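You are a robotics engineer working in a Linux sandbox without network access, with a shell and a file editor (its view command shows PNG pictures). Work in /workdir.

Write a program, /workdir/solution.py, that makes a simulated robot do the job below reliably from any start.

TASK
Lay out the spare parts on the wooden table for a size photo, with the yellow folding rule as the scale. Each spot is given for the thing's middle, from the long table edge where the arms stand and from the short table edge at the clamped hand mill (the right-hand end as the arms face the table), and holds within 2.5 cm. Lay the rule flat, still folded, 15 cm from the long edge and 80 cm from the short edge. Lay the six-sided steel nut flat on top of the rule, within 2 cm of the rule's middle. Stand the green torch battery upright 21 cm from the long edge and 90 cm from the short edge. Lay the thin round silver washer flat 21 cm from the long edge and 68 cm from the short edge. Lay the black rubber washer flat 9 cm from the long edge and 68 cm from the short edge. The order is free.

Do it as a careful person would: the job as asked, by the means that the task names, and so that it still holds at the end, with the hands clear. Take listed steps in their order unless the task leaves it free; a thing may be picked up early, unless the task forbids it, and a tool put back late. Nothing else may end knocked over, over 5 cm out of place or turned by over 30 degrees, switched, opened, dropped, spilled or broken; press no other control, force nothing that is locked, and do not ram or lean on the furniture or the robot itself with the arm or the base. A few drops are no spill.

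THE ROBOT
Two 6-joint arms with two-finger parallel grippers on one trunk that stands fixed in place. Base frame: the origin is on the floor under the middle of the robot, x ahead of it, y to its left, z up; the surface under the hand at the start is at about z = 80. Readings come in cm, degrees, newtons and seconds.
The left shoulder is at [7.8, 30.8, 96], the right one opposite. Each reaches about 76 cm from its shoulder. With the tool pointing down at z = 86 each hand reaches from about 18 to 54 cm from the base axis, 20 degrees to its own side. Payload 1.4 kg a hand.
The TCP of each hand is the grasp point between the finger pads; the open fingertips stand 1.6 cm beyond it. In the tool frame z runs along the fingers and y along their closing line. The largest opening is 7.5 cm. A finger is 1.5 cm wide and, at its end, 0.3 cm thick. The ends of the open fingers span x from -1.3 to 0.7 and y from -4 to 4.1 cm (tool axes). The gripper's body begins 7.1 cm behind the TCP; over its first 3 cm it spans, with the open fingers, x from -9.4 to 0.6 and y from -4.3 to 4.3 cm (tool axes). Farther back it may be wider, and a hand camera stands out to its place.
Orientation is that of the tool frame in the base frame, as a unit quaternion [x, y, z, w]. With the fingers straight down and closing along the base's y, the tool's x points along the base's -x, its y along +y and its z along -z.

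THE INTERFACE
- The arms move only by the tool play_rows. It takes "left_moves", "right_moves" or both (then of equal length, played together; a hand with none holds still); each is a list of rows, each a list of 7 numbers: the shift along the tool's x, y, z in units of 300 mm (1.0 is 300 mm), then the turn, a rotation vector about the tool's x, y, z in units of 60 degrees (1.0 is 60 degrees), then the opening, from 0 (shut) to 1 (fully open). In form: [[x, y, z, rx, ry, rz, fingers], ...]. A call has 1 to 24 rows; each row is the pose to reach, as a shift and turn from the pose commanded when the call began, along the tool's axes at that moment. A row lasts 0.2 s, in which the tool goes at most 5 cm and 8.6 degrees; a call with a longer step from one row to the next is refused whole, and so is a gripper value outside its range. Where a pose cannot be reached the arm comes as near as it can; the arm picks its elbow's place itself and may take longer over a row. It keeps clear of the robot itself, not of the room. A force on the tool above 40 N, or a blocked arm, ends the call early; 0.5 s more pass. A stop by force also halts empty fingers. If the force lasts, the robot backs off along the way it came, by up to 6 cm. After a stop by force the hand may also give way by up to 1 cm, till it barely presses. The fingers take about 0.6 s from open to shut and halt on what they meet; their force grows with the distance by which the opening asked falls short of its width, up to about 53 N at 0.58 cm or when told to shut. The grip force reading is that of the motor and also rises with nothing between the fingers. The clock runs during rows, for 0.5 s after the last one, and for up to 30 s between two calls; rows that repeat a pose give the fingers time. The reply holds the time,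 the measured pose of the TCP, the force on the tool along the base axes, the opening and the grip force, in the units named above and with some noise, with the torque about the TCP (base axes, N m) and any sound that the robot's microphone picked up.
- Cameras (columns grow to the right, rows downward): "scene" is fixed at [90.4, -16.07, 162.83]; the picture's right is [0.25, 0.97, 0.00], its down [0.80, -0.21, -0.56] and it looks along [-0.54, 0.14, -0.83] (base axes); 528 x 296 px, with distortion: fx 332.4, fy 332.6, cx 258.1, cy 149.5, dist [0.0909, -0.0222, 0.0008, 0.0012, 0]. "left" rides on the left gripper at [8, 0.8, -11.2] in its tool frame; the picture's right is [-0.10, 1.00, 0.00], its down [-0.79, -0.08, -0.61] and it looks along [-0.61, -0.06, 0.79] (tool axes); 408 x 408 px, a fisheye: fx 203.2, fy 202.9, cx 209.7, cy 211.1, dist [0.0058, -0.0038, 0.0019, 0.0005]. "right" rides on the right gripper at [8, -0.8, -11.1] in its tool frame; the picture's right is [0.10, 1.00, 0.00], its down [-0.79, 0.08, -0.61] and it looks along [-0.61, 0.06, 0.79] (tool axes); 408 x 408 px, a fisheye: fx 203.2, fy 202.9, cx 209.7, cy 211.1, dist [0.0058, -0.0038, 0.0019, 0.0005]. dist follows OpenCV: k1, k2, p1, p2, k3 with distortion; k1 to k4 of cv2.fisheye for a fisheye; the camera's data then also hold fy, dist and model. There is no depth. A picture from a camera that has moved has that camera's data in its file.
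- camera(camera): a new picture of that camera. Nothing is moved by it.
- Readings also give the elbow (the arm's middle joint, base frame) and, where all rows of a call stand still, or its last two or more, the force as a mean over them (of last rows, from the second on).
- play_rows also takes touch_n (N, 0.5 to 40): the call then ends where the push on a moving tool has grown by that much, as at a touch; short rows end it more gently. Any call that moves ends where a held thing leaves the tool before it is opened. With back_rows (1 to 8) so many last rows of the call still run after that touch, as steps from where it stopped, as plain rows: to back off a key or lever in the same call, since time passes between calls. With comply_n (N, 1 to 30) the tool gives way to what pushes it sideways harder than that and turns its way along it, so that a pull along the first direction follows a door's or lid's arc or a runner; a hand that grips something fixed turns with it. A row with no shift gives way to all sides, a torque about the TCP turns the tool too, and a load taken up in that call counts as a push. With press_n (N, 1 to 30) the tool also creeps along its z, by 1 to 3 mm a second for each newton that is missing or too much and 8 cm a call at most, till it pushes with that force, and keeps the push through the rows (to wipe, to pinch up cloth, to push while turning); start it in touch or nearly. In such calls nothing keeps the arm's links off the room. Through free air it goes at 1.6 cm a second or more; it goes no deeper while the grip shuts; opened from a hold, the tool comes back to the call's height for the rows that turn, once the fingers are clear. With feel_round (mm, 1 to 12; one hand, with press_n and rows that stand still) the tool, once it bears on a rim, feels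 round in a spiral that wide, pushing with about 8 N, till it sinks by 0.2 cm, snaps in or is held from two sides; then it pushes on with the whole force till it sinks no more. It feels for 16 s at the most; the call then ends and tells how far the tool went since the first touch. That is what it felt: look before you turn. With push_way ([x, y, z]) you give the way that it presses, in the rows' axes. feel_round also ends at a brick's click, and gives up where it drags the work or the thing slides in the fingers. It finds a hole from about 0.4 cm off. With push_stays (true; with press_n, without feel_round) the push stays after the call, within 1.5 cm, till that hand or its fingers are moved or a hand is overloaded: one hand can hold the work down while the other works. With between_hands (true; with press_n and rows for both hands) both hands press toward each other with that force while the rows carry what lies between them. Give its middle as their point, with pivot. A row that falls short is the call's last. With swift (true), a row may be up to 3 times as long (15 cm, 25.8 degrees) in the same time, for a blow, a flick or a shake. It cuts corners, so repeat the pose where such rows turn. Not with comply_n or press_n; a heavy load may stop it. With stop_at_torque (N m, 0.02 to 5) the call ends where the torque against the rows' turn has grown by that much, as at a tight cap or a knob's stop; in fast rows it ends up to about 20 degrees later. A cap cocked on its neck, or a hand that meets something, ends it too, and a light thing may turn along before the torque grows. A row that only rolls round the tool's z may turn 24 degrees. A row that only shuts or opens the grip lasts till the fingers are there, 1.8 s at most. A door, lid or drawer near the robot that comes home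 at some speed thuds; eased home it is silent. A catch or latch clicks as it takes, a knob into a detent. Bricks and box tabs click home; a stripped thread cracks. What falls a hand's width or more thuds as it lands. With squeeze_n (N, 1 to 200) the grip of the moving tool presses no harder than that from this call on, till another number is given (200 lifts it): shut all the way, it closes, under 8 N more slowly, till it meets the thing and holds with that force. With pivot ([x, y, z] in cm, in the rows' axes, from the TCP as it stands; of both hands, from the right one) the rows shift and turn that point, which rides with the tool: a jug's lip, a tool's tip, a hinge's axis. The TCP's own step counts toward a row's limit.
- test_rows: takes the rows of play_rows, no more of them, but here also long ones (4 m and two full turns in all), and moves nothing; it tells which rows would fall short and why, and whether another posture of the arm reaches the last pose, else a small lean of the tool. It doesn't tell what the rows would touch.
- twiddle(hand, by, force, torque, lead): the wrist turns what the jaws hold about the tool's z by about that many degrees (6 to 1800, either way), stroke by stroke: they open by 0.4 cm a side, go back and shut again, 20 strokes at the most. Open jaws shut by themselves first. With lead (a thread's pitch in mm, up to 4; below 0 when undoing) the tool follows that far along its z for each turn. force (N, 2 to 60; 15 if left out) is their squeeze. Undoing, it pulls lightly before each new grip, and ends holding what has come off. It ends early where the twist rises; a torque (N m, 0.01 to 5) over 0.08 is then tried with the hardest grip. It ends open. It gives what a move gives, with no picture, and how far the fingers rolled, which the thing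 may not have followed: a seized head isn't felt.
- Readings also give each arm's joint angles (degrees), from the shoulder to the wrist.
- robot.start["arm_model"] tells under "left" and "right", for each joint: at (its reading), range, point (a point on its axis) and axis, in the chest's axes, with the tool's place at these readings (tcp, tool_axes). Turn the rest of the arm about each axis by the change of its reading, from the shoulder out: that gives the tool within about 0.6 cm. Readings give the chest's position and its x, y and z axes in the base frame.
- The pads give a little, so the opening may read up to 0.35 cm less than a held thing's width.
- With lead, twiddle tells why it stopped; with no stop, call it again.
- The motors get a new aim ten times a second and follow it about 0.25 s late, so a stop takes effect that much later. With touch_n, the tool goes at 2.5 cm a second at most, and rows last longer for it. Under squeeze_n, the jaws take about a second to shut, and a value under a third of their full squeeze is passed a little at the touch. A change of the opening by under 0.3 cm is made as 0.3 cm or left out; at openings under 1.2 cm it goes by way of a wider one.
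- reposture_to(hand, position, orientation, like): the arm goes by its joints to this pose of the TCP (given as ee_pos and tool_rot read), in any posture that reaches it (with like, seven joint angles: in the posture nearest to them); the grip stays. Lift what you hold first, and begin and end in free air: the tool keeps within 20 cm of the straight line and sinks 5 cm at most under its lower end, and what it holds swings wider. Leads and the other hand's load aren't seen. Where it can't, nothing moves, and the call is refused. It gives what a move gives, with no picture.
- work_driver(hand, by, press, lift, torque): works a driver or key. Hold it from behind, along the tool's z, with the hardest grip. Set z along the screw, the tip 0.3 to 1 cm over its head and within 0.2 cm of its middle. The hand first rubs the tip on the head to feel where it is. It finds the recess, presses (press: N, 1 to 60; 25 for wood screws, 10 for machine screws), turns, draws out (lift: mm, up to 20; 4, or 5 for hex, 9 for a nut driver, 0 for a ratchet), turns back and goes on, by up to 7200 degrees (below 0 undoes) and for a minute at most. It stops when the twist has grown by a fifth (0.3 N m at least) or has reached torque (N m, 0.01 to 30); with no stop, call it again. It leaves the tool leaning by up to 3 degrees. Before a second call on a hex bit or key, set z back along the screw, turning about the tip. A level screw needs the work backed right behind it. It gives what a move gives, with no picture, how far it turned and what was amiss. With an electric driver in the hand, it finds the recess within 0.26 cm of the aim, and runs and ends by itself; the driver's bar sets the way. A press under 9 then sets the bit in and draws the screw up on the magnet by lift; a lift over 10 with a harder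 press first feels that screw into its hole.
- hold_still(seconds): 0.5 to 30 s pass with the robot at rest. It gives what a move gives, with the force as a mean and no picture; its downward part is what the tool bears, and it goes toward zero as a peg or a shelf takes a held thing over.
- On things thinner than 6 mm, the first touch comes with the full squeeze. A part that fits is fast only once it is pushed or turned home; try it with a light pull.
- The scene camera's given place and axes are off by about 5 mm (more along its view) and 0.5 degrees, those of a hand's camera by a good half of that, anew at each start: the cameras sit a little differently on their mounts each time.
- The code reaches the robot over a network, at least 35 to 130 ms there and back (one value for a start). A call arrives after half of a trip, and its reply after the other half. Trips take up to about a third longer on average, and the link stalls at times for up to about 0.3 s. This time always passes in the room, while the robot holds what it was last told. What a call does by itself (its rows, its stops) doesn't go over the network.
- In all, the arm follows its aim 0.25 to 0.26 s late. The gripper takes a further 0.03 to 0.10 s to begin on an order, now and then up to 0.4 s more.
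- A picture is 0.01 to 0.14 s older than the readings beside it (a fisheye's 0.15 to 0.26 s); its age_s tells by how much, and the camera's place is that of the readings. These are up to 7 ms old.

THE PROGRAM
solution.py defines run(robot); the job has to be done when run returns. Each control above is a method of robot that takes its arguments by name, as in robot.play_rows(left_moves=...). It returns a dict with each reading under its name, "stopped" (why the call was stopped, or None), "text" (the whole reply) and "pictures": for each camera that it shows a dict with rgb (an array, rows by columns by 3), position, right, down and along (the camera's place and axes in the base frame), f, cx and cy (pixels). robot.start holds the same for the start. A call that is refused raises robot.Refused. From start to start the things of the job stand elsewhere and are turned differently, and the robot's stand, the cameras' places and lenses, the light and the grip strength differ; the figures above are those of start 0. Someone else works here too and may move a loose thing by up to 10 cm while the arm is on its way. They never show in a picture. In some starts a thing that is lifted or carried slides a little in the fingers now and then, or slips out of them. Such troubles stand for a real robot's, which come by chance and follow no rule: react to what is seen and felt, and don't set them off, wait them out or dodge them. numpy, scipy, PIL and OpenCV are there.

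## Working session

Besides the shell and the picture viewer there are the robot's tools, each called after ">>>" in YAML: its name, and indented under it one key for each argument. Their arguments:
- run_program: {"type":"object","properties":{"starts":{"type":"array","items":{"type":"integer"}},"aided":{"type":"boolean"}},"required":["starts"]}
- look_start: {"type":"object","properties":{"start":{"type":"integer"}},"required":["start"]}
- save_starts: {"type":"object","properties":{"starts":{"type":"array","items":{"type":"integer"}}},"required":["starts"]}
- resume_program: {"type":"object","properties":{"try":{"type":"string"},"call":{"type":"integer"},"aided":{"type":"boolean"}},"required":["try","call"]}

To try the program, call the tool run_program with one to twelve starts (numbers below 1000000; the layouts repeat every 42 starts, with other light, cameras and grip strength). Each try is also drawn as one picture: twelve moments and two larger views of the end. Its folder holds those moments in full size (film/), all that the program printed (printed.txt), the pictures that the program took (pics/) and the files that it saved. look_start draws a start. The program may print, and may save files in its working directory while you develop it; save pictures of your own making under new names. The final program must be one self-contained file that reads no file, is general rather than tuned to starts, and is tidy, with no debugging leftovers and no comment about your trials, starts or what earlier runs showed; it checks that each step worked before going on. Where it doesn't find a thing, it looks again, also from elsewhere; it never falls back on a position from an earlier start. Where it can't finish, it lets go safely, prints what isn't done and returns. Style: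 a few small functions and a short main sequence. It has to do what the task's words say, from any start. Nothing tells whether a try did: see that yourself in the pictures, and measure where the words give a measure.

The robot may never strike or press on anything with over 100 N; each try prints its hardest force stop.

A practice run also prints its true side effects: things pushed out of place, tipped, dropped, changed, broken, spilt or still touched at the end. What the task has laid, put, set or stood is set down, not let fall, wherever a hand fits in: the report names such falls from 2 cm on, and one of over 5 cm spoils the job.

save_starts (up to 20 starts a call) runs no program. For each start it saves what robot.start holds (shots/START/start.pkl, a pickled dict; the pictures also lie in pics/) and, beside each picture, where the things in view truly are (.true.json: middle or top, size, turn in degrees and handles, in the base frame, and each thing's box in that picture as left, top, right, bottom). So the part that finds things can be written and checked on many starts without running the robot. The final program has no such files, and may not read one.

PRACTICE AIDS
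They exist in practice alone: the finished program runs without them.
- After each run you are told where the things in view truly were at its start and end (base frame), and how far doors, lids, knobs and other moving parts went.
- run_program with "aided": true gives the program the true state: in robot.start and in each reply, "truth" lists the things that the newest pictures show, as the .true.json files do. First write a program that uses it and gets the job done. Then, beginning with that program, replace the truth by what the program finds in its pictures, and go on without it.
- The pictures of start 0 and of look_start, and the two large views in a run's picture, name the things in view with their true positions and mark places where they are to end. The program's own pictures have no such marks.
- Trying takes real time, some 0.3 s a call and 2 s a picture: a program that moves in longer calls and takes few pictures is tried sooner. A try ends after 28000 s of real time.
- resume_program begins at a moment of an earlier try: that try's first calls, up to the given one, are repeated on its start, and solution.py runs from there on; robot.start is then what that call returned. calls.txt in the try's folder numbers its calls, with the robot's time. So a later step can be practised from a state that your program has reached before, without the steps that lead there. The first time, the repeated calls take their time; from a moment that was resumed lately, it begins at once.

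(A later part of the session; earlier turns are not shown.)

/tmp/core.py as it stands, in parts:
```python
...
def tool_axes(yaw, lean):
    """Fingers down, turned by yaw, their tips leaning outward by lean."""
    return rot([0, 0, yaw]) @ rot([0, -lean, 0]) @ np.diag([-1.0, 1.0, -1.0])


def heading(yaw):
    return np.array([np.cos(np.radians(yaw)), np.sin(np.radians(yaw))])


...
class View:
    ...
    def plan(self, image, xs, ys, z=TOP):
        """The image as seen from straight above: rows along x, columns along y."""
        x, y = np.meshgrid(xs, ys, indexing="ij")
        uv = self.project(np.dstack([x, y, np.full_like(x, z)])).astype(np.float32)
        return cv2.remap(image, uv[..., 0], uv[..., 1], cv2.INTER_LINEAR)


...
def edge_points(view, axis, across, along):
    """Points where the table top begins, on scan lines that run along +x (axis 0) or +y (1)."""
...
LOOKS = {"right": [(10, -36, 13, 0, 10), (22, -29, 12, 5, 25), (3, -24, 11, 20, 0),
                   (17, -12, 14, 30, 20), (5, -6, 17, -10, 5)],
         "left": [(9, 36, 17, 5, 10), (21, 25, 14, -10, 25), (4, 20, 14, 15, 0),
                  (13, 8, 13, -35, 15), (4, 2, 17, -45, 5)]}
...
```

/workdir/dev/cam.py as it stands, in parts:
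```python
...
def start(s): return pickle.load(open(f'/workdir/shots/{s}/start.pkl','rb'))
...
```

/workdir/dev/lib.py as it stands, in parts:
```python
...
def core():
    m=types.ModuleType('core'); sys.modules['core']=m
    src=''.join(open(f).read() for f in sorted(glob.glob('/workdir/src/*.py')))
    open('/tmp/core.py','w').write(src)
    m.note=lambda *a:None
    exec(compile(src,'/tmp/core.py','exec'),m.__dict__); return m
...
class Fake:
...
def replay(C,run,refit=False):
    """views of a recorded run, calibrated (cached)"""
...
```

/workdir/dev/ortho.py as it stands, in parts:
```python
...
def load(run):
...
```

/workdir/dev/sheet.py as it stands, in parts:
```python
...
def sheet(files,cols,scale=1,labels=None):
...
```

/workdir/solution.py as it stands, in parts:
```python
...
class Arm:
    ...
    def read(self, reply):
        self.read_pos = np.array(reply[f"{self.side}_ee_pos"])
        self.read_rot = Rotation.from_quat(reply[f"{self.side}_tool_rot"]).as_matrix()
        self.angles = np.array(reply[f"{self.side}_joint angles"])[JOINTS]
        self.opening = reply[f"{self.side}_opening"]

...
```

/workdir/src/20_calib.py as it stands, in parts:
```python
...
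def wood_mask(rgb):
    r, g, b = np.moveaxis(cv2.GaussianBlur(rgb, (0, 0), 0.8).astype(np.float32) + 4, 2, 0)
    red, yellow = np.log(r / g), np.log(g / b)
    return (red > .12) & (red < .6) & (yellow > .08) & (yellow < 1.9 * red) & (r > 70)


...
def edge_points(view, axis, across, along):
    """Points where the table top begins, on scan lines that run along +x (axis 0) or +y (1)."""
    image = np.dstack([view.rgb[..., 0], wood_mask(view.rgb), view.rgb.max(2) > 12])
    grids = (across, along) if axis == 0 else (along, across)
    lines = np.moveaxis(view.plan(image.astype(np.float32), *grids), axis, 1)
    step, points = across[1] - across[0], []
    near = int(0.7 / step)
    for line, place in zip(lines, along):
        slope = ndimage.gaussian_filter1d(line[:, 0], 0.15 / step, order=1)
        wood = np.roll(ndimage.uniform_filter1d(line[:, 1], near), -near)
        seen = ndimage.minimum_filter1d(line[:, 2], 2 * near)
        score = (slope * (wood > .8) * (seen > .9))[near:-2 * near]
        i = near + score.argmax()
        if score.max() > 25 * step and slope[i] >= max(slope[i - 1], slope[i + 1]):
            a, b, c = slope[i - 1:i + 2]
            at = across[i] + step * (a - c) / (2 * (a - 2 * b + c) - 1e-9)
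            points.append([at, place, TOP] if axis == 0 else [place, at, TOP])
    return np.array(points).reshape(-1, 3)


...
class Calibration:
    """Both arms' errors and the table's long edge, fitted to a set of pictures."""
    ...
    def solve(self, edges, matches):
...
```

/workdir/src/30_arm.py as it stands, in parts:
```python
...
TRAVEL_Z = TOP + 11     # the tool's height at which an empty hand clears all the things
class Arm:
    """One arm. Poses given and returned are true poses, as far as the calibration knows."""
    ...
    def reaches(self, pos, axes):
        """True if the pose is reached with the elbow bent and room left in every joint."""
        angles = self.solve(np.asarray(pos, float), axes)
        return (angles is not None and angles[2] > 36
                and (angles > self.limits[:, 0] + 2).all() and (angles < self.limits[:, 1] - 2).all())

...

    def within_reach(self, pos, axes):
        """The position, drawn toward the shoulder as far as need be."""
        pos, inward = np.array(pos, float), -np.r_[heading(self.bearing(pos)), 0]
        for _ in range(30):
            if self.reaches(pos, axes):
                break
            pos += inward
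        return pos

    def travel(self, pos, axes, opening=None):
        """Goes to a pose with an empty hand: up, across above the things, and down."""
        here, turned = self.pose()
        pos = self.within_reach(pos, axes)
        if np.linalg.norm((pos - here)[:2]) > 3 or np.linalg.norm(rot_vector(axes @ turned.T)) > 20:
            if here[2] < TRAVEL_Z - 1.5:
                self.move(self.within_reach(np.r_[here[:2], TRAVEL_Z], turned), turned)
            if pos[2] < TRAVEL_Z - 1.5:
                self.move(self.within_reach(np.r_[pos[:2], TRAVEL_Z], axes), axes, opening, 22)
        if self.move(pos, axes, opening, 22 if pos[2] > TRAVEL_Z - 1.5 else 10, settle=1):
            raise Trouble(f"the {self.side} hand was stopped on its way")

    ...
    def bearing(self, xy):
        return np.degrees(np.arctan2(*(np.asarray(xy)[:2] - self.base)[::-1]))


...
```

```bash
cd /workdir; cat src/50_table.py src/60_plan.py src/70_act.py dev/hooks.py dev/build.sh
```

```text
# ---------------------------------------------------------------- the table and what lies on it

# Poses for looking: x past the long edge, y, height over the table, yaw, lean.
CORNER_LOOKS = [(1, -48, 20, -35, 0), (3, -42, 15, -50, 10), (-2, -58, 23, -45, 0)]
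LOOKS = {"right": [(10, -36, 13, 0, 10), (22, -29, 12, 5, 25), (3, -24, 11, 20, 0),
                   (17, -12, 14, 30, 20), (5, -6, 17, -10, 5)],
         "left": [(9, 36, 17, 5, 10), (21, 25, 14, -10, 25), (4, 20, 14, 15, 0),
                  (13, 8, 13, -35, 15), (4, 2, 17, -45, 5)]}


class Table:
    """The two arms at the table, its edges, and where each thing was last seen."""

    def __init__(self, robot):
        self.calibration = Calibration()
        self.arms = {side: Arm(robot, side, self.calibration) for side in ("right", "left")}
        self.first_views = [View(robot.start["pictures"][side], arm) for side, arm in self.arms.items()]
        self.corner, self.places = None, {}

    def use(self, side):
        """That arm, with the other one out of its way."""
        self.arms["left" if side == "right" else "right"].park()
        return self.arms[side]

    def look_from(self, side, look, opening=2.5):
        x, y, height, yaw, lean = look
        arm = self.use(side)
        arm.travel([self.calibration.edge_x + x, y, TOP + height], tool_axes(yaw, lean), opening)
        return arm.look()

    def find_long_edge(self):
        def measure(view):
            points = straight(edge_points(view, 0, np.arange(18, 55, .05),
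                                          view.c[1] + np.arange(-24, 25, 3.0)), 0)
            return [np.median(points[:, 0])] if len(points) >= 9 else []

        found = [x for view in self.first_views for x in measure(view)]
        for arm in self.arms.values():
            if not found:
                arm.travel([*(arm.base + [28, 0]), TOP + 20], tool_axes(0, 0))
                found = measure(arm.look())
        if not found:
            raise Trouble("the table's long edge isn't in sight")
        self.calibration.edge_x = np.mean(found)

    def find_short_edge(self, views):
        """The right-hand edge, as soon as two pictures agree on it."""
        found, spare = [], CORNER_LOOKS[::-1]
        while views or spare:
            view = views.pop() if views else self.look_from("right", spare.pop(0))
            points = straight(edge_points(view, 1, view.c[1] + np.arange(-62, -5, .1),
                                          self.calibration.edge_x + np.arange(1, 9.5, .7)), 1)
            if len(points) >= 7:
                y = np.median(points[:, 1])
                close = [other for other in found if abs(other - y) < 1.2]
                if close:
                    return (y + close[0]) / 2
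                found.append(y)
        raise Trouble("the table's short edge isn't in sight")

    def survey(self):
        """Calibrates the arms, measures the table's corner and looks for all the things."""
        self.find_long_edge()
        self.arms["left"].park()
        corner_views = [self.look_from("right", look) for look in CORNER_LOOKS[:2]]
        views = self.first_views + corner_views
        for side, looks in LOOKS.items():
            views += [self.look_from(side, look, (2, 7.5, 4)[i % 3]) for i, look in enumerate(looks)]
        self.calibration.fit(views)
        self.corner = np.array([self.calibration.edge_x, self.find_short_edge(corner_views)])
        sights = [Sight(view) for view in views]
        for kind in (RULE, BATTERY, STEEL, RUBBER, NUT):
            self.pick_out(kind, sights)
        note("survey", self.corner, self.calibration.matched, self.calibration.error, {k.name: p for k, p in self.places.items()})

    def pick_out(self, kind, sights):
        """Notes the likeliest place of a thing in these pictures; False if there is none."""
        taken = [place.xy for other, place in self.places.items()
                 if other is not kind and other in RINGS and kind in RINGS]

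        def zone(xy):
            x, y = xy - self.corner
            return 0 < x < 42 and 20 < y < 135 and all(np.hypot(*(xy - t)) > 1.2 for t in taken)

        seen = [(sight.sharpness(place.xy), place)
                for sight in sights for place in sight.candidates(kind, zone)]
        groups = [[(w, p) for w, p in seen if np.linalg.norm(p.xy - place.xy) < 1.5]
                  for _, place in seen]
        group = max(groups, key=lambda g: sum(w * p.score for w, p in g), default=[])
        if sum(w * p.score for w, p in group) <= 0:
            return False
        self.places[kind] = max(group, key=lambda item: item[0] * (1.5 + item[1].score))[1]
        return True

    def search(self, kind):
        """Looks for a thing from ever farther places, beginning where it last was."""
        last = self.places.pop(kind, None)
        near = last.xy if last else self.corner + kind.spot
        side = min(self.arms, key=lambda s: np.linalg.norm(self.arms[s].base - near))
        looks = [(side, (near[0] - self.corner[0] + ahead, near[1], 14,
                         self.arms[side].bearing(near), 15)) for ahead in (9, 0)]
        others = [(s, look) for s in LOOKS for look in LOOKS[s]]
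        looks += sorted(others, key=lambda item: (item[0] != side, abs(item[1][1] - near[1])))
        sights = []
        for side, look in looks:
            sights.append(Sight(self.look_from(side, look)))
            if len(sights) > 1 and self.pick_out(kind, sights):
                return
        raise Trouble(f"the {kind.name} is nowhere in sight")

    def confirm(self, kind, sight):
        """Measures a thing anew where it is thought to be; False if it isn't there."""
        last = self.places[kind]
        if kind in RINGS:
            fits = sight.ring_at(last.xy, last.z)
            found = [fits[kind]] if fits and (fits[STEEL].score > 0) == (kind is STEEL) else []
        else:
            found = sight.candidates(kind, lambda xy: np.linalg.norm(xy - last.xy) < 2 + kind.length / 2)
        note("confirm", kind.name, found, getattr(sight, "debug", None))
        if found:
            self.places[kind] = max(found, key=lambda place: place.score)
        return bool(found)

    def goal(self, kind):
        if kind is NUT:
            return Place(self.places[RULE].xy, self.places[RULE].yaw, TOP + RULE.height)
        return Place(self.corner + kind.spot)

    def done(self, kind):
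        if kind not in self.places or (kind is NUT and not self.done(RULE)):
            return False
        place, goal = self.places[kind], self.goal(kind)
        miss = place.xy - goal.xy
        on_rule = abs(miss @ heading(goal.yaw + 90)) < .5 if kind is NUT else True
        return on_rule and place.z == goal.z and np.linalg.norm(miss) < (1.2 if kind is NUT else 1.4)


# ---------------------------------------------------------------- planning a move

ROOM = 0.5      # least room between the hand or its load and another thing


@dataclass
class Hold:
    """A pose of the hand round a thing, the room that it leaves, and what is nearest."""
    pos: np.ndarray
    axes: np.ndarray
    yaw: float
    place: Place
    room: float = 0.0
    nearest: Kind = None
    cost: float = 0.0


def open_width(kind):
    return kind.width + (2.2 if kind is BATTERY else 1.5)


def hold_at(kind, place, yaw, lean):
    """The pose with the thing between the fingertips; if they lean, a flat one is at their corners."""
    axes = tool_axes(yaw, lean)
    inset = .4 * (kind.height - kind.tips) / max(np.sin(np.radians(lean)), .01)
    pinch = [-.4, 0, 0] if kind is BATTERY else TIP_CORNER * [1, 0, 1] - [min(.75, inset), 0, 0]
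    height = place.z + kind.tips - (axes @ (TIP_CORNER * [1, 0, 1]))[2]
    return Hold(np.r_[place.xy - (axes @ pinch)[:2], height], axes, yaw, place)


def hand_points(opening):
    """Points on the fingers' edges and round the camera, in the tool frame."""
    rails = [np.linspace(FINGER[a], FINGER[b], 9) for a, b in ((0, 5), (1, 4), (2, 6), (2, 7))]
    finger = np.concatenate(rails) + [0, opening / 2, 0]
    camera = [9, 0, -12.3] + 2.8 * np.r_[np.eye(3), -np.eye(3)]
    return np.r_[finger, finger * [1, -1, 1], camera]


def body_points(kind, place):
    """Points round a thing's underside."""
    outline = footprint(kind, kind.width)[0]
    if kind.length:
        outline = np.r_[outline, outline[::-1] * [.55, 1]]
    return np.c_[outline, np.zeros(len(outline))] @ rot([0, 0, place.yaw]).T + np.r_[place.xy, place.z]


def room_round(points, others):
    """The least distance from the points to the other things, and the thing that it is to."""
    least = (9.0, None)
    for kind, place in others.items():
        offset, along = points[:, :2] - place.xy, heading(place.yaw)
        offset -= np.clip(offset @ along, -kind.length / 2 + .4, kind.length / 2 - .4)[:, None] * along * bool(kind.length)
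        gap = np.maximum(np.linalg.norm(offset, axis=1) - kind.width * .55,
                         points[:, 2] - place.z - kind.height)
        least = min(least, (gap.min(), kind), key=lambda item: item[0])
    return least


def best_hold(arm, kind, place, lean, others, setting):
    """The best reachable pose for taking a thing from a place, or for setting it there."""
    bearing = arm.bearing(place.xy)
    if kind.period and not setting:
        yaws = bearing + wrap(place.yaw + np.arange(0, 180, kind.period) - bearing, 180)
    elif kind is RULE:
        yaws = np.arange(-45, 46, 7.5)
    else:
        yaws = bearing + np.arange(-90, 91, 15)
    holds, hand = [], hand_points(open_width(kind))
    below = {k: p for k, p in others.items() if p.z + k.height > place.z + .01}
    for yaw in yaws:
        hold = hold_at(kind, Place(place.xy, yaw, place.z), yaw, lean)
        points = hold.pos + hand @ hold.axes.T
        if setting:
            points = np.r_[points, body_points(kind, hold.place)]
        hold.room, hold.nearest = room_round(points, below)
        hold.cost = abs(yaw - bearing) / 60 + 3 * max(0, 1.5 - hold.room) + 20 * (hold.room < ROOM)
        if setting and (kind is RULE or place.z > TOP):
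            hold.cost += abs(wrap(yaw - place.yaw, 180)) / 40
        holds.append(hold)
    for hold in sorted(holds, key=lambda h: h.cost):
        if arm.reaches(hold.pos + 2.5 * UP, hold.axes):
            return hold
    return None


def plan_move(table, kind, goal):
    """(arm, hold for taking, hold for setting) with the most room and least lean, or None."""
    others = {k: p for k, p in table.places.items() if k is not kind}
    start, best, least = table.places[kind], None, np.inf
    for arm in table.arms.values():
        span = max(np.linalg.norm(place.xy - arm.base) for place in (start, goal))
        for lean in range(10 if kind is BATTERY else 0, 44, 4):
            if lean / 6 > least or span > 49 + .45 * lean:
                continue
            take = best_hold(arm, kind, start, lean, others, False)
            put = take and best_hold(arm, kind, goal, lean, others, True)
            if put and take.cost + put.cost + lean / 6 < least:
                best, least = (arm, take, put), take.cost + put.cost + lean / 6
    return best


def free_spot(table, kind):
    """A place near a thing that is clear of the other things and of all their spots."""
    others = {k: p for k, p in table.places.items() if k is not kind}
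    spots = {k: Place(table.corner + k.spot) for k in KINDS if k is not kind and k is not NUT}
    grid = [table.corner + (x, y) for x in range(5, 25, 2) for y in range(50, 118, 2)]
    here = table.places[kind].xy
    for xy in sorted(grid, key=lambda xy: np.linalg.norm(xy - here)):
        points = body_points(kind, Place(xy))
        if (np.linalg.norm(xy - here) > 4 and room_round(points, others)[0] > 5.5
                and room_round(points, spots)[0] > 4):
            plan = plan_move(table, kind, Place(xy))
            if plan and plan[2].room > ROOM:
                return Place(xy)
    raise Trouble(f"no free place for the {kind.name}")


def carry_height(table, kind, take, put):
    """How far over the table the thing has to go to pass the others."""
    others = {k: p for k, p in table.places.items() if k is not kind}
    hand, cloud = hand_points(kind.width), []
    turn = rot_vector(put.axes @ take.axes.T)
    load = body_points(kind, take.place) - take.pos
    for share in np.linspace(0, 1, 25):
        pos = np.r_[(take.pos + share * (put.pos - take.pos))[:2], take.pos[2] - take.place.z + TOP]
        cloud.append(pos + np.r_[hand @ take.axes.T, load] @ rot(share * turn).T)
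    cloud = np.concatenate(cloud)
    least = max(take.place.z, put.place.z) - TOP + 1.4
    for height in np.arange(least, 8, .3):
        if room_round(cloud + height * UP, others)[0] > min(1.1, take.room, put.room):
            break
    return height


# ---------------------------------------------------------------- moving a thing

def lower(arm, hold, press):
    """Comes down onto a pose, making up for the joints' lag; returns the aim that it took."""
    lag = (arm.pose()[0] - hold.pos) * [1, 1, 0] * 0
    for above in (1.3, .5):
        aim = hold.pos + above * UP - lag
        if arm.move(aim, hold.axes, speed=5):
            raise Trouble("the hand was stopped on its way down")
        lag = arm.pose()[0] - aim
        lag[2] = np.clip(lag[2], -.3, .7)
    aim = hold.pos - press * UP - lag
    arm.move(aim, hold.axes, speed=4)
    note("  lowered", arm.pose()[0] - hold.pos, "lag", lag)
    return aim


def rise(arm, axes, height, opening=None):
    """Goes straight up. The joints' lag turns round, so the aim lies a little high and outward."""
    pos = arm.pose()[0]
    aim = pos + .5 * np.r_[heading(arm.bearing(pos)), 0] + (height + .5) * UP
    return arm.move(arm.within_reach(aim, axes), axes, opening, speed=6)


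def look_over(table, arm, kind, hold):
    """Hovers over a pose and measures the thing from there."""
    clear = kind.height - kind.tips + 3
    arm.travel(hold.pos + clear * UP, hold.axes, open_width(kind))
    return table.confirm(kind, Sight(arm.look()))


def approach(table, kind, goal):
    """Brings a hand over the thing, following it if it has been moved; returns the plan."""
    for _ in range(5):
        plan = plan_move(table, kind, goal)
        if plan is None:
            raise Trouble(f"the {kind.name} is out of reach")
        arm, take, put = plan
        table.use(arm.side)
        if not look_over(table, arm, kind, take):
            table.search(kind)
            continue
        place = table.places[kind]
        turn = wrap(place.yaw - take.yaw, kind.period) if kind.period else 0
        if np.linalg.norm(place.xy - take.place.xy) < 1.5 and abs(turn) < 31:
            lean = np.degrees(np.arccos(-take.axes[2, 2]))
            exact = hold_at(kind, place, take.yaw + turn, lean)
            exact.room = take.room
            return arm, exact, put
    raise Trouble(f"the {kind.name} can't be made out from close by")


def holds(arm, kind):
    return kind.width - .55 < arm.opening < kind.width * 1.16 + .1


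def let_go(arm, kind, aim, axes):
    arm.move(aim, axes, open_width(kind) + (1 if kind is NUT else 0), settle=1)
    rise(arm, axes, kind.height - kind.tips + 1.5)


def transfer(table, kind, goal):
    """One attempt to take a thing to a goal. Ends with an empty hand and the thing located."""
    arm, take, put = approach(table, kind, goal)
    note("transfer", kind.name, arm.side, take, put)
    aim = lower(arm, take, .3 if kind.tips == 0 else 0)
    arm.move(aim, take.axes, 0, settle=1, squeeze_n=kind.squeeze)
    pos, axes = arm.pose()
    offset = axes.T @ (np.r_[take.place.xy, take.place.z] - pos) * [1, 0, 1]
    note("  gripped", arm.opening, offset)
    height = carry_height(table, kind, take, put)
    held = holds(arm, kind)
    if held:
        put.pos = np.r_[goal.xy, goal.z] - put.axes @ offset
        over = put.pos + (TOP + height - goal.z) * UP
        held = (not rise(arm, take.axes, TOP + height - take.place.z) and holds(arm, kind)
                and not arm.move(arm.within_reach(over, put.axes), put.axes, speed=10)
                and holds(arm, kind))
        note("  carried", held, height, arm.opening, arm.pose()[0] - over)
    if held:
        aim = lower(arm, put, .15)
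        table.places[kind] = Place(goal.xy, put.yaw, goal.z)
        let_go(arm, kind, aim, put.axes)
        found = look_over(table, arm, kind, put)
    else:
        pos, axes = arm.pose()
        let_go(arm, kind, pos, axes)
        table.places[kind].xy, found = pos[:2], False
    if not found:
        table.search(kind)


def next_move(table):
    """The first open job that has room, or else the clearing away of what is in its way."""
    blocked = None
    for kind in KINDS:
        if kind not in table.places:
            table.search(kind)
        if table.done(kind) or (kind is NUT and not table.done(RULE)):
            continue
        plan = plan_move(table, kind, table.goal(kind))
        if plan is None:
            return kind, free_spot(table, kind)
        tightest = min(plan[1:], key=lambda hold: hold.room)
        if tightest.room >= ROOM:
            return kind, table.goal(kind)
        blocked = blocked or tightest.nearest
    return blocked and (blocked, free_spot(table, blocked))


def inspect(table):
    """Measures all the things once more, with the hand well above them."""
    x, y = table.corner + RULE.spot
    for side, look, kinds in (("left", (22, y + 4, 13, -25, 20), (RULE, BATTERY)),
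                              ("right", (22, y - 9, 12, 20, 20), RINGS)):
        sight = Sight(table.look_from(side, look, 7.5))
        for kind in kinds:
            if not table.confirm(kind, sight):
                table.search(kind)


def run(robot):
    table = Table(robot)
    try:
        table.survey()
        for _ in range(14):
            move = next_move(table)
            if move is None:
                inspect(table)
                move = next_move(table)
            if move is None:
                break
            transfer(table, *move)
    except Trouble as trouble:
        print("Stopped:", trouble)
    for arm in table.arms.values():
        arm.park()
    missing = [kind.name for kind in KINDS if not table.done(kind)]
    print("Not in place: " + ", ".join(missing) if missing else "All five things are in place.")

import pickle as _pk, traceback as _tb
class Rec:
    def __init__(s,robot):
        s._r=robot; s.start=robot.start; s.Refused=robot.Refused; s.log=[('start',{},dict(robot.start))]
    def __getattr__(s,n):
        f=getattr(s._r,n)
        def g(**kw):
            r=f(**kw); s.log.append((n,kw,dict(r))); return r
        return g
_NOTES=open('notes.txt','w')
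def note(*a):
    print(*a,file=_NOTES,flush=True)
np.set_printoptions(suppress=True,precision=2,linewidth=200)
_run=run
def run(robot):
    rec=Rec(robot)
    try: _run(rec)
    finally: _pk.dump(rec.log,open('log.pkl','wb'))
cd /workdir; cat src/*.py dev/hooks.py > solution.py
```

```bash
cd /workdir; sh dev/build.sh; python -c "import ast;ast.parse(open('solution.py').read())"; cat dev/lib.py dev/t_see.py dev/sheet.py
```

```text
import glob,pickle,types,sys,os
import numpy as np
def core():
    m=types.ModuleType('core'); sys.modules['core']=m
    src=''.join(open(f).read() for f in sorted(glob.glob('/workdir/src/*.py')))
    open('/tmp/core.py','w').write(src)
    m.note=lambda *a:None
    exec(compile(src,'/tmp/core.py','exec'),m.__dict__); return m
np.set_printoptions(suppress=True,precision=2,linewidth=200)
class Fake:
    def __init__(s,start): s.start=start
def replay(C,run,refit=False):
    """views of a recorded run, calibrated (cached)"""
    log=pickle.load(open(f'/workdir/runs/{run}/log.pkl','rb')); st=log[0][2]
    cal=C.Calibration(); arms={s:C.Arm(Fake(st),s,cal) for s in ('left','right')}
    V=[C.View(st['pictures'][s],a) for s,a in arms.items()]
    for v in V: v.truth={t['name']:t for t in st.get('truth',[])}; v.call=0
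    for i,(n,kw,r) in enumerate(log[1:],1):
        if n=='camera':
            s=kw['camera']
            if s=='scene': continue
            v=C.View(r['pictures'][s],arms[s]); v.truth={t['name']:t for t in r.get('truth',[])}; v.call=i; V.append(v)
        elif 'left_ee_pos' in r:
            for a in arms.values(): a.read(r)
    f=f'/workdir/runs/{run}/cal.pkl'
    if os.path.exists(f) and not refit: cal.error,cal.edge_x=pickle.load(open(f,'rb'))
    else:
        cal.edge_x=np.mean([np.median(C.straight(C.edge_points(v,0,np.arange(20,52,.05),v.c[1]+np.arange(-24,25,3.)),0)[:,0]) for v in V[:2]])
        cal.fit(V[:12]); pickle.dump((cal.error,cal.edge_x),open(f,'wb'))
    for v in V: cal.correct(v)
    return cal,V,log
def gtviews(C,run,side):
    st,S=pickle.load(open(f'/workdir/dev/gt_{run}_{side}.pkl','rb')); arm=C.Arm(Fake(st),side,C.Calibration()); V=[]
    for s in S:
        arm.read(s['r']); v=C.View(s['pic'],arm); v.R,v.c=s['R'],s['c']; v.truth={t['name']:t for t in st['truth']}; V.append(v)
    return V
from lib import *; from sheet import *; import time
C=core()
NAMES={C.STEEL:'steel washer',C.RUBBER:'tap washer',C.NUT:'large nut',C.RULE:'folding rule',C.BATTERY:'torch battery'}
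rows={k:[] for k in NAMES}; false=[]; ims=[]
t=time.time();n=0
for run in ['004_start0','004_start4','004_start8']:
  for side in ['right','left']:
    for v in gtviews(C,run,side):
        s=C.Sight(v); n+=1
        zone=lambda p:30<p[0]<72 and np.linalg.norm(p-v.c[:2])<1.7*(v.c[2]-80)
        if len(ims)<4 and n%9==0: ims.append(np.where(s.clear[...,None],v.rgb,v.rgb//2+np.uint8([0,0,100]))[...,::-1].copy())
        R=list(s.rings(zone)); used=set()
        for k in C.RINGS:
            T=v.truth[NAMES[k]]; c=np.array(T['centre'])
            if not(zone(c[:2]) and s.shows(c+[[0,0,0],[1,0,0],[-1,0,0],[0,1,0],[0,-1,0]]).all()): continue
            m=[i for i,f in enumerate(R) if np.linalg.norm(f[k].xy-c[:2])<1.5]
            d=np.linalg.norm(c-v.c); tilt=np.degrees(np.arccos((v.c[2]-80)/d))
            if not m: print('miss',run,n,k.name,round(d),round(tilt)); continue
            used|=set(m); f=R[m[0]]
            rows[k].append([d,tilt,*(f[k].xy-c[:2]),C.wrap(f[k].yaw-T['yaw'],60),*[f[q].score for q in C.RINGS],s.sample(s.shade,v.project(np.c_[f[k].xy+.68*C.heading(np.arange(0,360,45)).T,np.full(8,80+k.height)])).mean()])
        for i,f in enumerate(R):
            if min(np.linalg.norm(f[C.NUT].xy-v.truth[NAMES[k]]['centre'][:2]) for k in C.RINGS)>2: false.append([*f[C.NUT].xy,*[f[q].score for q in C.RINGS]])
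        for k,F in [(C.RULE,s.rules(zone)),(C.BATTERY,s.batteries(zone))]:
            T=v.truth[NAMES[k]]; c=np.array(T['centre']); d=np.linalg.norm(c-v.c); tilt=np.degrees(np.arccos((v.c[2]-c[2])/d))
            for f in F:
                if np.linalg.norm(f.xy-c[:2])>3: print('false',k.name,f.xy,round(f.score,2)); continue
                rows[k].append([d,tilt,*(f.xy-c[:2]),C.wrap(f.yaw-T['yaw'],180),f.score])
print('per view',(time.time()-t)/n)
for k in rows:
    a=np.array(rows[k]); print(k.name,len(a)); print(np.percentile(a,[0,10,50,90,100],axis=0))
    if k in C.RINGS:
        i=C.RINGS.index(k); m=a[:,5+i]-np.delete(a[:,5:8],i,1).max(1); print(' margin',np.percentile(m,[0,10,50,90]),'wrong at',a[m<0][:,:2].round().tolist())
f=np.array(false); print(len(f)); print(f[np.argsort(-f[:,2:].max(1))][:8])
cv2.imwrite('../v/a.png',sheet(ims,4))
import cv2,numpy as np,sys
def sheet(files,cols,scale=1,labels=None):
    ims=[cv2.imread(f) if isinstance(f,str) else f for f in files]
    ims=[cv2.resize(i,None,fx=scale,fy=scale,interpolation=cv2.INTER_CUBIC) for i in ims]
    h=max(i.shape[0] for i in ims); w=max(i.shape[1] for i in ims)
    rows=(len(ims)+cols-1)//cols
    out=np.zeros((rows*h,cols*w,3),np.uint8)
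    for k,i in enumerate(ims):
        r,c=divmod(k,cols)
        out[r*h:r*h+i.shape[0],c*w:c*w+i.shape[1]]=i
        if labels: cv2.putText(out,str(labels[k]),(c*w+4,r*h+16),0,0.55,(0,255,255),1,cv2.LINE_AA)
    return out
```

>>> run_program:
  starts: [0]
  aided: true

```text
start 0: the program ran to its end; ended at 55 s after 27 calls; force stops 0; side effects: none; picture: runs/006_start0/film.png
truly, at the start (base frame, cm): folding rule middle [45.0, 13.0, 80.1], turned 150.0 degrees; work table middle [72.5, -3.0, 40.0], turned 90.0 degrees; large nut middle [63.4, -25.5, 80.4], turned -153.0 degrees; torch battery middle [50.8, 23.6, 83.0], turned 37.0 degrees; steel washer middle [34.8, -32.8, 80.1], turned -127.0 degrees; tap washer middle [35.6, -20.8, 80.2], turned 118.0 degrees; striped table cloth middle [50.9, 64.8, 80.1], its own corners [[66.3, 56.7, 80.1], [66.1, 57.5, 80.3], [36.3, 57.2, 80.2], [36.2, 57.4, 80.1]], 54% lying open; last rule leg middle [45.0, 13.0, 81.5], turned to 0.0 degrees (shut 0.0, open 180.0); fourth rule leg middle [45.0, 13.0, 81.2], turned to 0.0 degrees (shut 0.0, open 180.0); third rule leg middle [45.0, 13.0, 80.8], turned to -0.0 degrees (shut 0.0, open 180.0); second rule leg middle [45.0, 13.0, 80.5], turned to -0.0 degrees (shut 0.0, open 180.0); yellow dishcloth middle [63.3, 33.9, 81.9], its own corners [[59.0, 23.9, 80.1], [66.6, 33.8, 80.1], [62.3, 43.8, 80.1], [68.2, 32.0, 83.5]], 37% lying open
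truly, at the end (base frame, cm): folding rule middle [45.0, 13.0, 80.1], turned 150.0 degrees; work table middle [72.5, -3.0, 40.0], turned 90.0 degrees; large nut middle [63.4, -25.5, 80.4], turned -153.0 degrees; torch battery middle [50.8, 23.6, 83.0], turned 37.0 degrees; steel washer middle [34.8, -32.8, 80.1], turned -127.0 degrees; tap washer middle [35.6, -20.8, 80.2], turned 118.0 degrees; last rule leg middle [45.0, 13.0, 81.5], turned to 0.0 degrees (shut 0.0, open 180.0); fourth rule leg middle [45.0, 13.0, 81.2], turned to 0.0 degrees (shut 0.0, open 180.0); third rule leg middle [45.0, 13.0, 80.8], turned to -0.0 degrees (shut 0.0, open 180.0); second rule leg middle [45.0, 13.0, 80.5], turned to -0.0 degrees (shut 0.0, open 180.0); yellow dishcloth middle [63.3, 33.9, 81.9], its own corners [[59.0, 23.9, 80.1], [66.6, 33.8, 80.1], [62.3, 43.8, 80.1], [68.2, 32.0, 83.5]], 37% lying open; water jug middle [45.7, -70.9, 88.5], turned -70.0 degrees; striped table cloth middle [50.9, 64.8, 80.1], its own corners [[66.3, 56.7, 80.1], [66.1, 57.5, 80.3], [36.3, 57.2, 80.2], [36.2, 57.4, 80.1]], 54% lying open; half lime middle [67.0, -33.0, 80.9], turned 90.0 degrees; spoon middle [65.0, -50.0, 80.3], turned -170.0 degrees; half lime middle [67.0, -38.0, 80.9], turned 90.0 degrees
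truly, parts that move: last rule leg turns from 0 (shut) to 180 (open) degrees: 0 at the start, 0 to 0 on the way, 0 at the end; fourth rule leg turns from 0 (shut) to 180 (open) degrees: 0 at the start, 0 to 0 on the way, 0 at the end; third rule leg turns from 0 (shut) to 180 (open) degrees: -0 at the start, -0 to -0 on the way, -0 at the end; second rule leg turns from 0 (shut) to 180 (open) degrees: -0 at the start, -0 to -0 on the way, -0 at the end
Stopped: the right hand can't reach [  9.5 -34.4 103. ]
Not in place: rubber washer, silver washer, folding rule, battery, steel nut
```

```bash
cd /workdir; cat runs/006_start0/notes.txt; cat runs/006_start0/calls.txt | cut -c1-200; ls runs/006_start0 runs/006_start0/pics
```

```text
1 1.5 s play_rows
2 3.9 s play_rows
3 4.0 s camera
4 5.5 s play_rows
5 5.6 s camera
6 8.1 s play_rows
7 8.2 s camera
8 9.8 s play_rows
9 9.9 s camera
10 11.8 s play_rows
11 11.9 s camera
12 13.7 s play_rows
13 13.8 s camera
14 16.3 s play_rows
15 16.4 s camera
16 18.6 s play_rows
17 20.1 s play_rows
18 20.2 s camera
19 21.8 s play_rows
20 21.9 s camera
21 24.0 s play_rows
22 24.1 s camera
23 26.6 s play_rows
24 26.7 s camera
25 28.1 s play_rows
26 28.3 s camera
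27 55.0 s play_rows
runs/006_start0:
calls.txt
film
film.png
log.pkl
notes.txt
pics
printed.txt
solution.py

runs/006_start0/pics:
000_left.json
000_left.png
000_right.json
000_right.png
000_scene.json
000_scene.png
003_right.json
003_right.png
006_right.json
006_right.png
008_right.json
008_right.png
010_right.json
010_right.png
013_right.json
013_right.png
015_right.json
015_right.png
017_right.json
017_right.png
021_left.json
021_left.png
023_left.json
023_left.png
026_left.json
026_left.png
028_left.json
028_left.png
030_left.json
030_left.png
```

```bash
cd /workdir; cat > dev/show.py <<'E'
import sys,glob,cv2
from sheet import sheet
run=sys.argv[1]; ids=sys.argv[3:]; sc=float(sys.argv[2])
fs=sorted(f for f in glob.glob(f'/workdir/runs/{run}/pics/*.png') if 'scene' not in f)
if ids: fs=[f for f in fs if int(f.split('/')[-1][:3]) in map(int,ids)]
cv2.imwrite('/workdir/v/a.png',sheet(fs,max(1,int(1650/(408*sc))),sc,[f.split('/')[-1][:-4] for f in fs]))
E
cd dev; python show.py 006_start0 1
```

```text
(no output)
```

View /workdir/v/a.png

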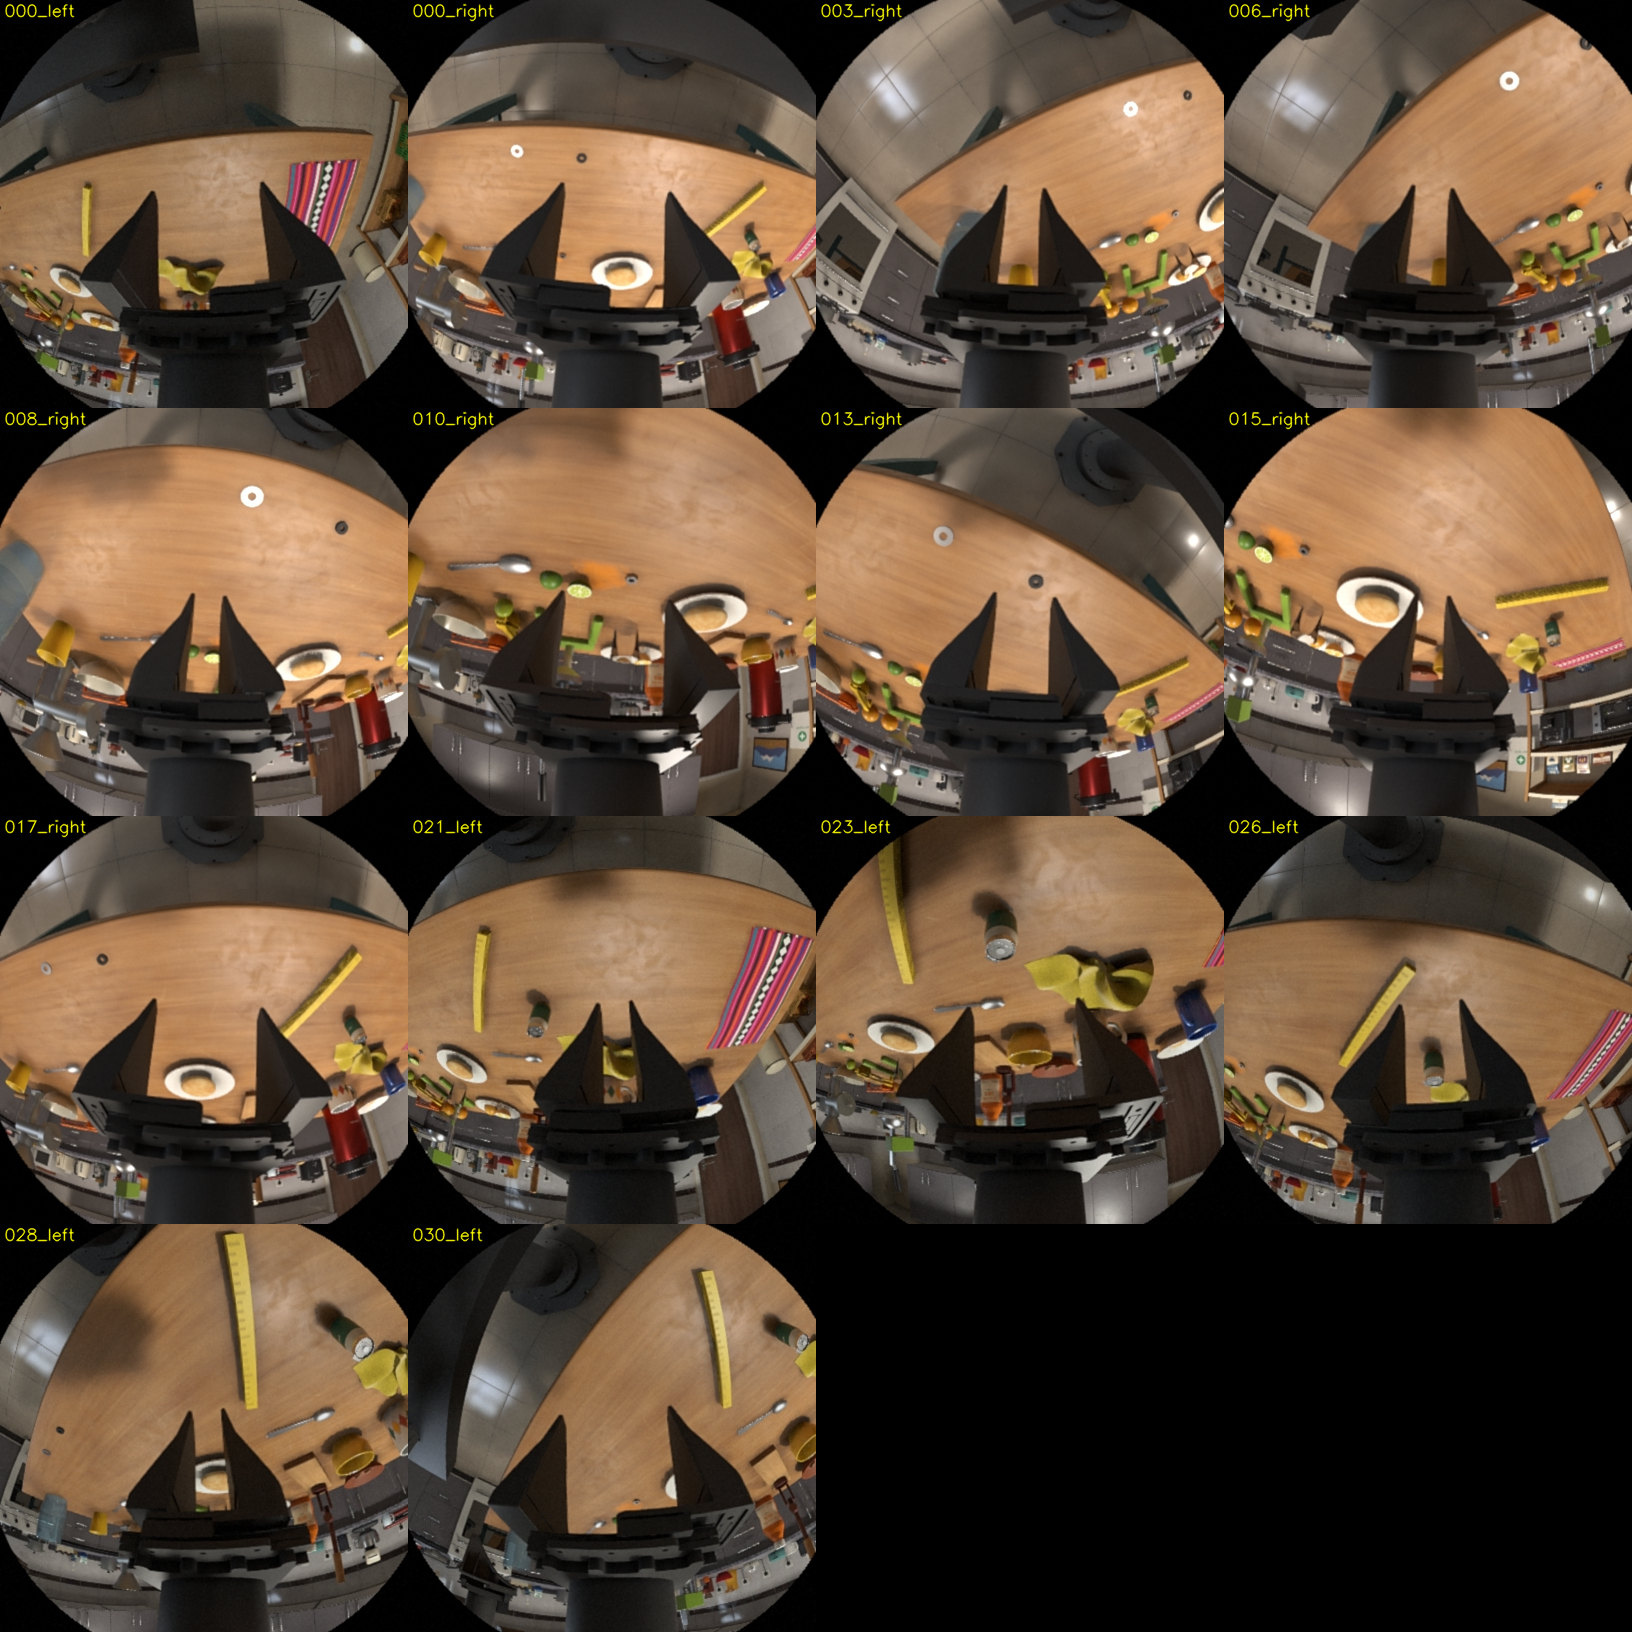

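```bash
cd /workdir/dev; sed -i 's/cal.fit(V\[:12\])/cal.fit(V[:14])/' lib.py; cat > t_corner.py <<'E'
from lib import *; from sheet import *
C=core(); run=sys.argv[1]
cal,V,log=replay(C,run)
T=log[0][2]['truth']; tb=[t for t in T if t['name']=='work table'][0]['centre']; print('true corner',tb[0]-42.5,tb[1]-80,'edge',cal.edge_x, cal.error)
ims=[]
for v in [V[1]]+V[2:5]:
    xs=cal.edge_x+np.arange(-5,25,.1); ys=np.arange(-100,-60,.1)
    im=v.plan(v.rgb,xs,ys)[...,::-1].copy()
    P=C.edge_points(v,1,v.c[1]+np.arange(-62,-5,.1),cal.edge_x+np.arange(1,9.5,.7)); print(v.c,P[:,1])
    for p in P: cv2.circle(im,(int((p[1]-ys[0])*10),int((p[0]-xs[0])*10)),2,(0,255,0))
    ims.append(im)
cv2.imwrite('../v/a.png',sheet(ims,2,1.5))
E
python t_corner.py 006_start0
```

```text
true corner 30.0 -83.0 edge 30.063788262096676 {'left': array([ 0.49,  0.53,  0.06, -0.09,  1.84, -0.29, -0.08, -0.2 ,  0.63, -0.11,  0.02, -0.18, -0.33,  0.27,  0.47]), 'right': array([-0.51,  0.15, -0.09, -3.84, -0.32, -1.76, -1.8 , -0.09,  0.41,  0.09,  0.14, -0.03, -0.01,  0.17,  0.29])}
[ 19.91 -17.68 112.32] [-33.87]
[ 22.18 -45.   110.55] [-86.62 -87.7  -87.69 -89.9  -90.08 -90.03 -89.9  -58.15 -58.51]
[ 24.66 -36.24 104.17] [-83.51 -83.35 -54.  ]
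[ 28.83 -37.41 102.22] [-68.84 -68.2 ]
```

View /workdir/v/a.png

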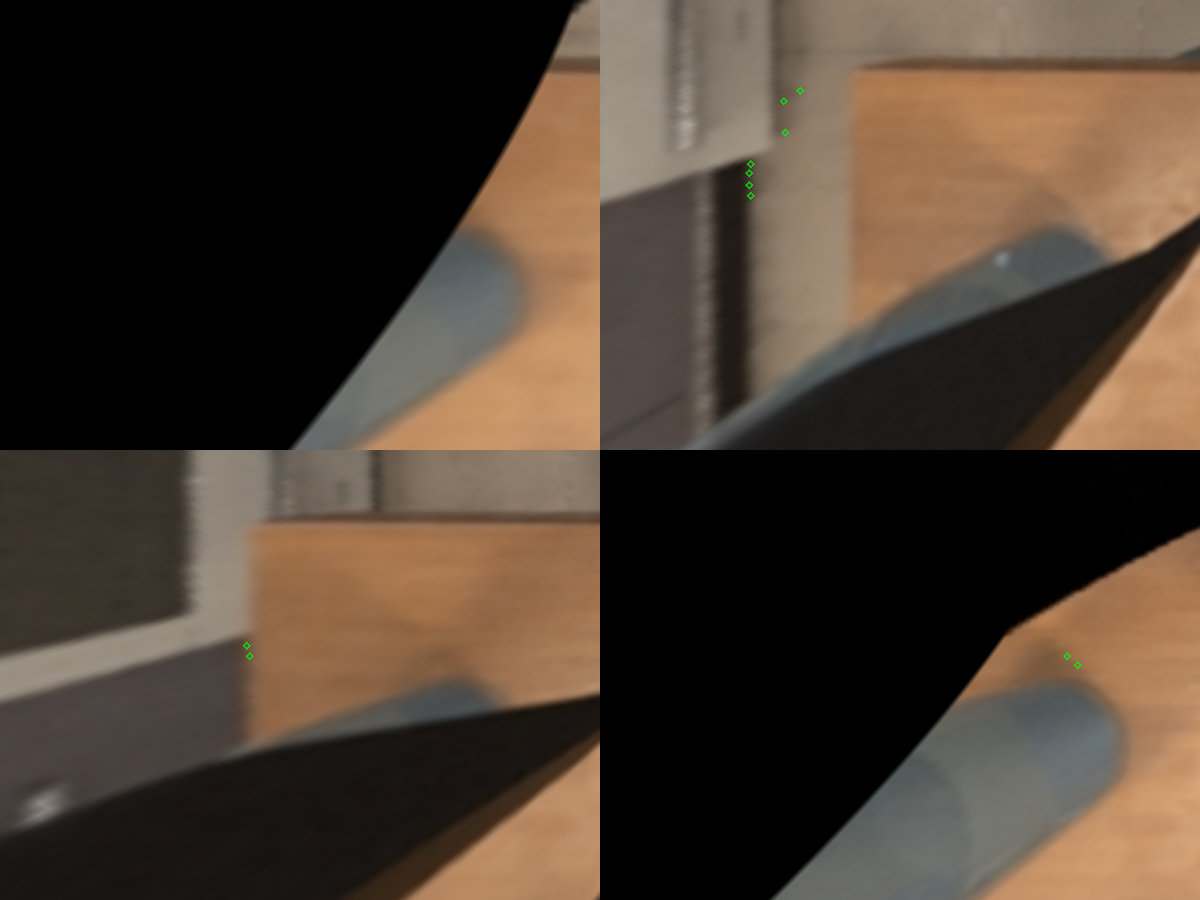

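```bash
cd /workdir; python - <<'E'
import re
p='src/20_calib.py'; s=open(p).read()
s=s.replace('''    image = np.dstack([view.rgb[..., 0], wood_mask(view.rgb), view.rgb.max(2) > 12])
''','''    # The long edge shows as a dark band; beyond the short one there is only paler floor.
    contrast = view.rgb @ ([1.0, 0, 0] if axis == 0 else [1.5, 0, -1.5])
    image = np.dstack([contrast, wood_mask(view.rgb), view.rgb.max(2) > 12])
''')
open(p,'w').write(s)
E
cd dev; python t_corner.py 006_start0; cat > t_reach.py <<'E'
from lib import *
C=core()
st=pickle.load(open('/workdir/shots/0/start.pkl','rb'))
cal=C.Calibration(); A={s:C.Arm(Fake(st),s,cal) for s in ('left','right')}
print(A['right'].limits)
for e in (30,35,40):
  for side,L in [('right',C.CORNER_LOOKS+[(1,-48,20,-20,0),(3,-44,16,-28,5),(0,-52,20,-12,0),(0,-52,23,-20,10)])]+list(C.LOOKS.items()):
    for l in L:
        p=np.array([e+l[0],l[1],80+l[2]],float); R=C.tool_axes(*l[3:])
        if not A[side].reaches(p,R): print(e,side,l,A[side].solve(p,R),A[side].within_reach(p,R))
E
python t_reach.py
```

```text
true corner 30.0 -83.0 edge 30.063788262096676 {'left': array([ 0.49,  0.53,  0.06, -0.09,  1.84, -0.29, -0.08, -0.2 ,  0.63, -0.11,  0.02, -0.18, -0.33,  0.27,  0.47]), 'right': array([-0.51,  0.15, -0.09, -3.84, -0.32, -1.76, -1.8 , -0.09,  0.41,  0.09,  0.14, -0.03, -0.01,  0.17,  0.29])}
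[ 19.91 -17.68 112.32] [-32.65 -32.45 -32.14 -32.26 -32.81]
[ 22.18 -45.   110.55] [-83.27 -83.33 -83.25 -83.27 -83.2  -83.33 -83.26 -83.22 -83.34 -83.35 -83.37 -58.15 -58.52]
[ 24.66 -36.24 104.17] [-83.37 -83.15 -83.45 -83.33 -83.33 -83.42 -83.32 -83.35 -83.31 -83.5  -83.49 -83.36 -54.03]
[ 28.83 -37.41 102.22] []
[[-148.  173.]
 [ -88.  118.]
 [   2.  175.]
 [ -88.   88.]
 [   2.  178.]
 [-118.  118.]]
30 right (-2, -58, 23, -45, 0) None [  9.46 -34.41 103.  ]
35 right (1, -48, 20, -35, 0) [-31.43  28.54  64.17  87.29  90.     3.59] [ 35.14 -47.49 100.  ]
35 right (-2, -58, 23, -45, 0) None [ 12.17 -36.41 103.  ]
35 right (1, -48, 20, -20, 0) [-29.77  28.37  64.42  87.21  90.    -9.74] [ 35.14 -47.49 100.  ]
35 right (0, -52, 20, -12, 0) None [ 32.61 -50.19 100.  ]
35 left (4, 2, 17, -45, 5) None [38.24  2.65 97.  ]
40 right (1, -48, 20, -35, 0) None [ 35.66 -45.26 100.  ]
40 right (-2, -58, 23, -45, 0) None [ 15.42 -38.25 103.  ]
40 right (1, -48, 20, -20, 0) None [ 35.66 -45.26 100.  ]
40 right (0, -52, 20, -12, 0) None [ 34.12 -48.2  100.  ]
40 right (0, -52, 23, -20, 10) None [ 38.32 -50.91 103.  ]
40 right (22, -29, 12, 5, 25) None [ 60.   -29.04  92.  ]
40 right (17, -12, 14, 30, 20) None [ 54.17 -13.    94.  ]
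40 right (5, -6, 17, -10, 5) None [41.59 -8.1  97.  ]
40 left (21, 25, 14, -10, 25) None [59.01 25.18 94.  ]
40 left (13, 8, 13, -35, 15) None [50.28  9.27 93.  ]
40 left (4, 2, 17, -45, 5) None [39.97  4.96 97.  ]
```

```bash
cd /workdir; python - <<'E'
p='src/30_arm.py'; s=open(p).read()
old=s[s.index('    def within_reach'):s.index('    def travel')]
new='''    def within_reach(self, pos, axes):
        """The position, drawn toward the middle of the arm's range as far as need be."""
        middle = np.r_[self.base + 30 * heading(self.bearing(pos)), min(pos[2], TRAVEL_Z)]
        for nearer in np.linspace(pos, middle, 25):
            if self.reaches(nearer, axes):
                return nearer
        return np.array(pos, float)

'''
s=s.replace(old,new); open(p,'w').write(s)
p='src/50_table.py'; s=open(p).read()
s=s.replace("[(1, -48, 20, -35, 0), (3, -42, 15, -50, 10), (-2, -58, 23, -45, 0)]","[(1, -47, 19, -22, 5), (3, -42, 15, -32, 10), (-2, -51, 21, -14, 10)]")
open(p,'w').write(s)
E
cd dev; python t_reach.py | grep -v "^ \|^\[" ; cd ..; sh dev/build.sh
```

```text
35 right (1, -48, 20, -20, 0) [-29.77  28.37  64.42  87.21  90.    -9.74] [ 35.82 -47.89  99.62]
35 right (0, -52, 20, -12, 0) None [ 34.36 -51.52  98.88]
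35 left (4, 2, 17, -45, 5) None [38.58  2.36 96.75]
40 right (1, -48, 20, -20, 0) None [ 38.92 -46.93  97.75]
40 right (0, -52, 20, -12, 0) None [ 37.8  -50.58  97.75]
40 right (0, -52, 23, -20, 10) None [ 39.27 -51.53 102.  ]
40 right (22, -29, 12, 5, 25) None [ 59.83 -29.04  91.92]
40 right (17, -12, 14, 30, 20) None [ 54.16 -13.    93.62]
40 right (5, -6, 17, -10, 5) None [42.76 -7.38 96.  ]
40 left (21, 25, 14, -10, 25) None [58.9  25.19 93.75]
40 left (13, 8, 13, -35, 15) None [50.52  9.16 92.75]
40 left (4, 2, 17, -45, 5) None [41.11  4.13 95.75]
```

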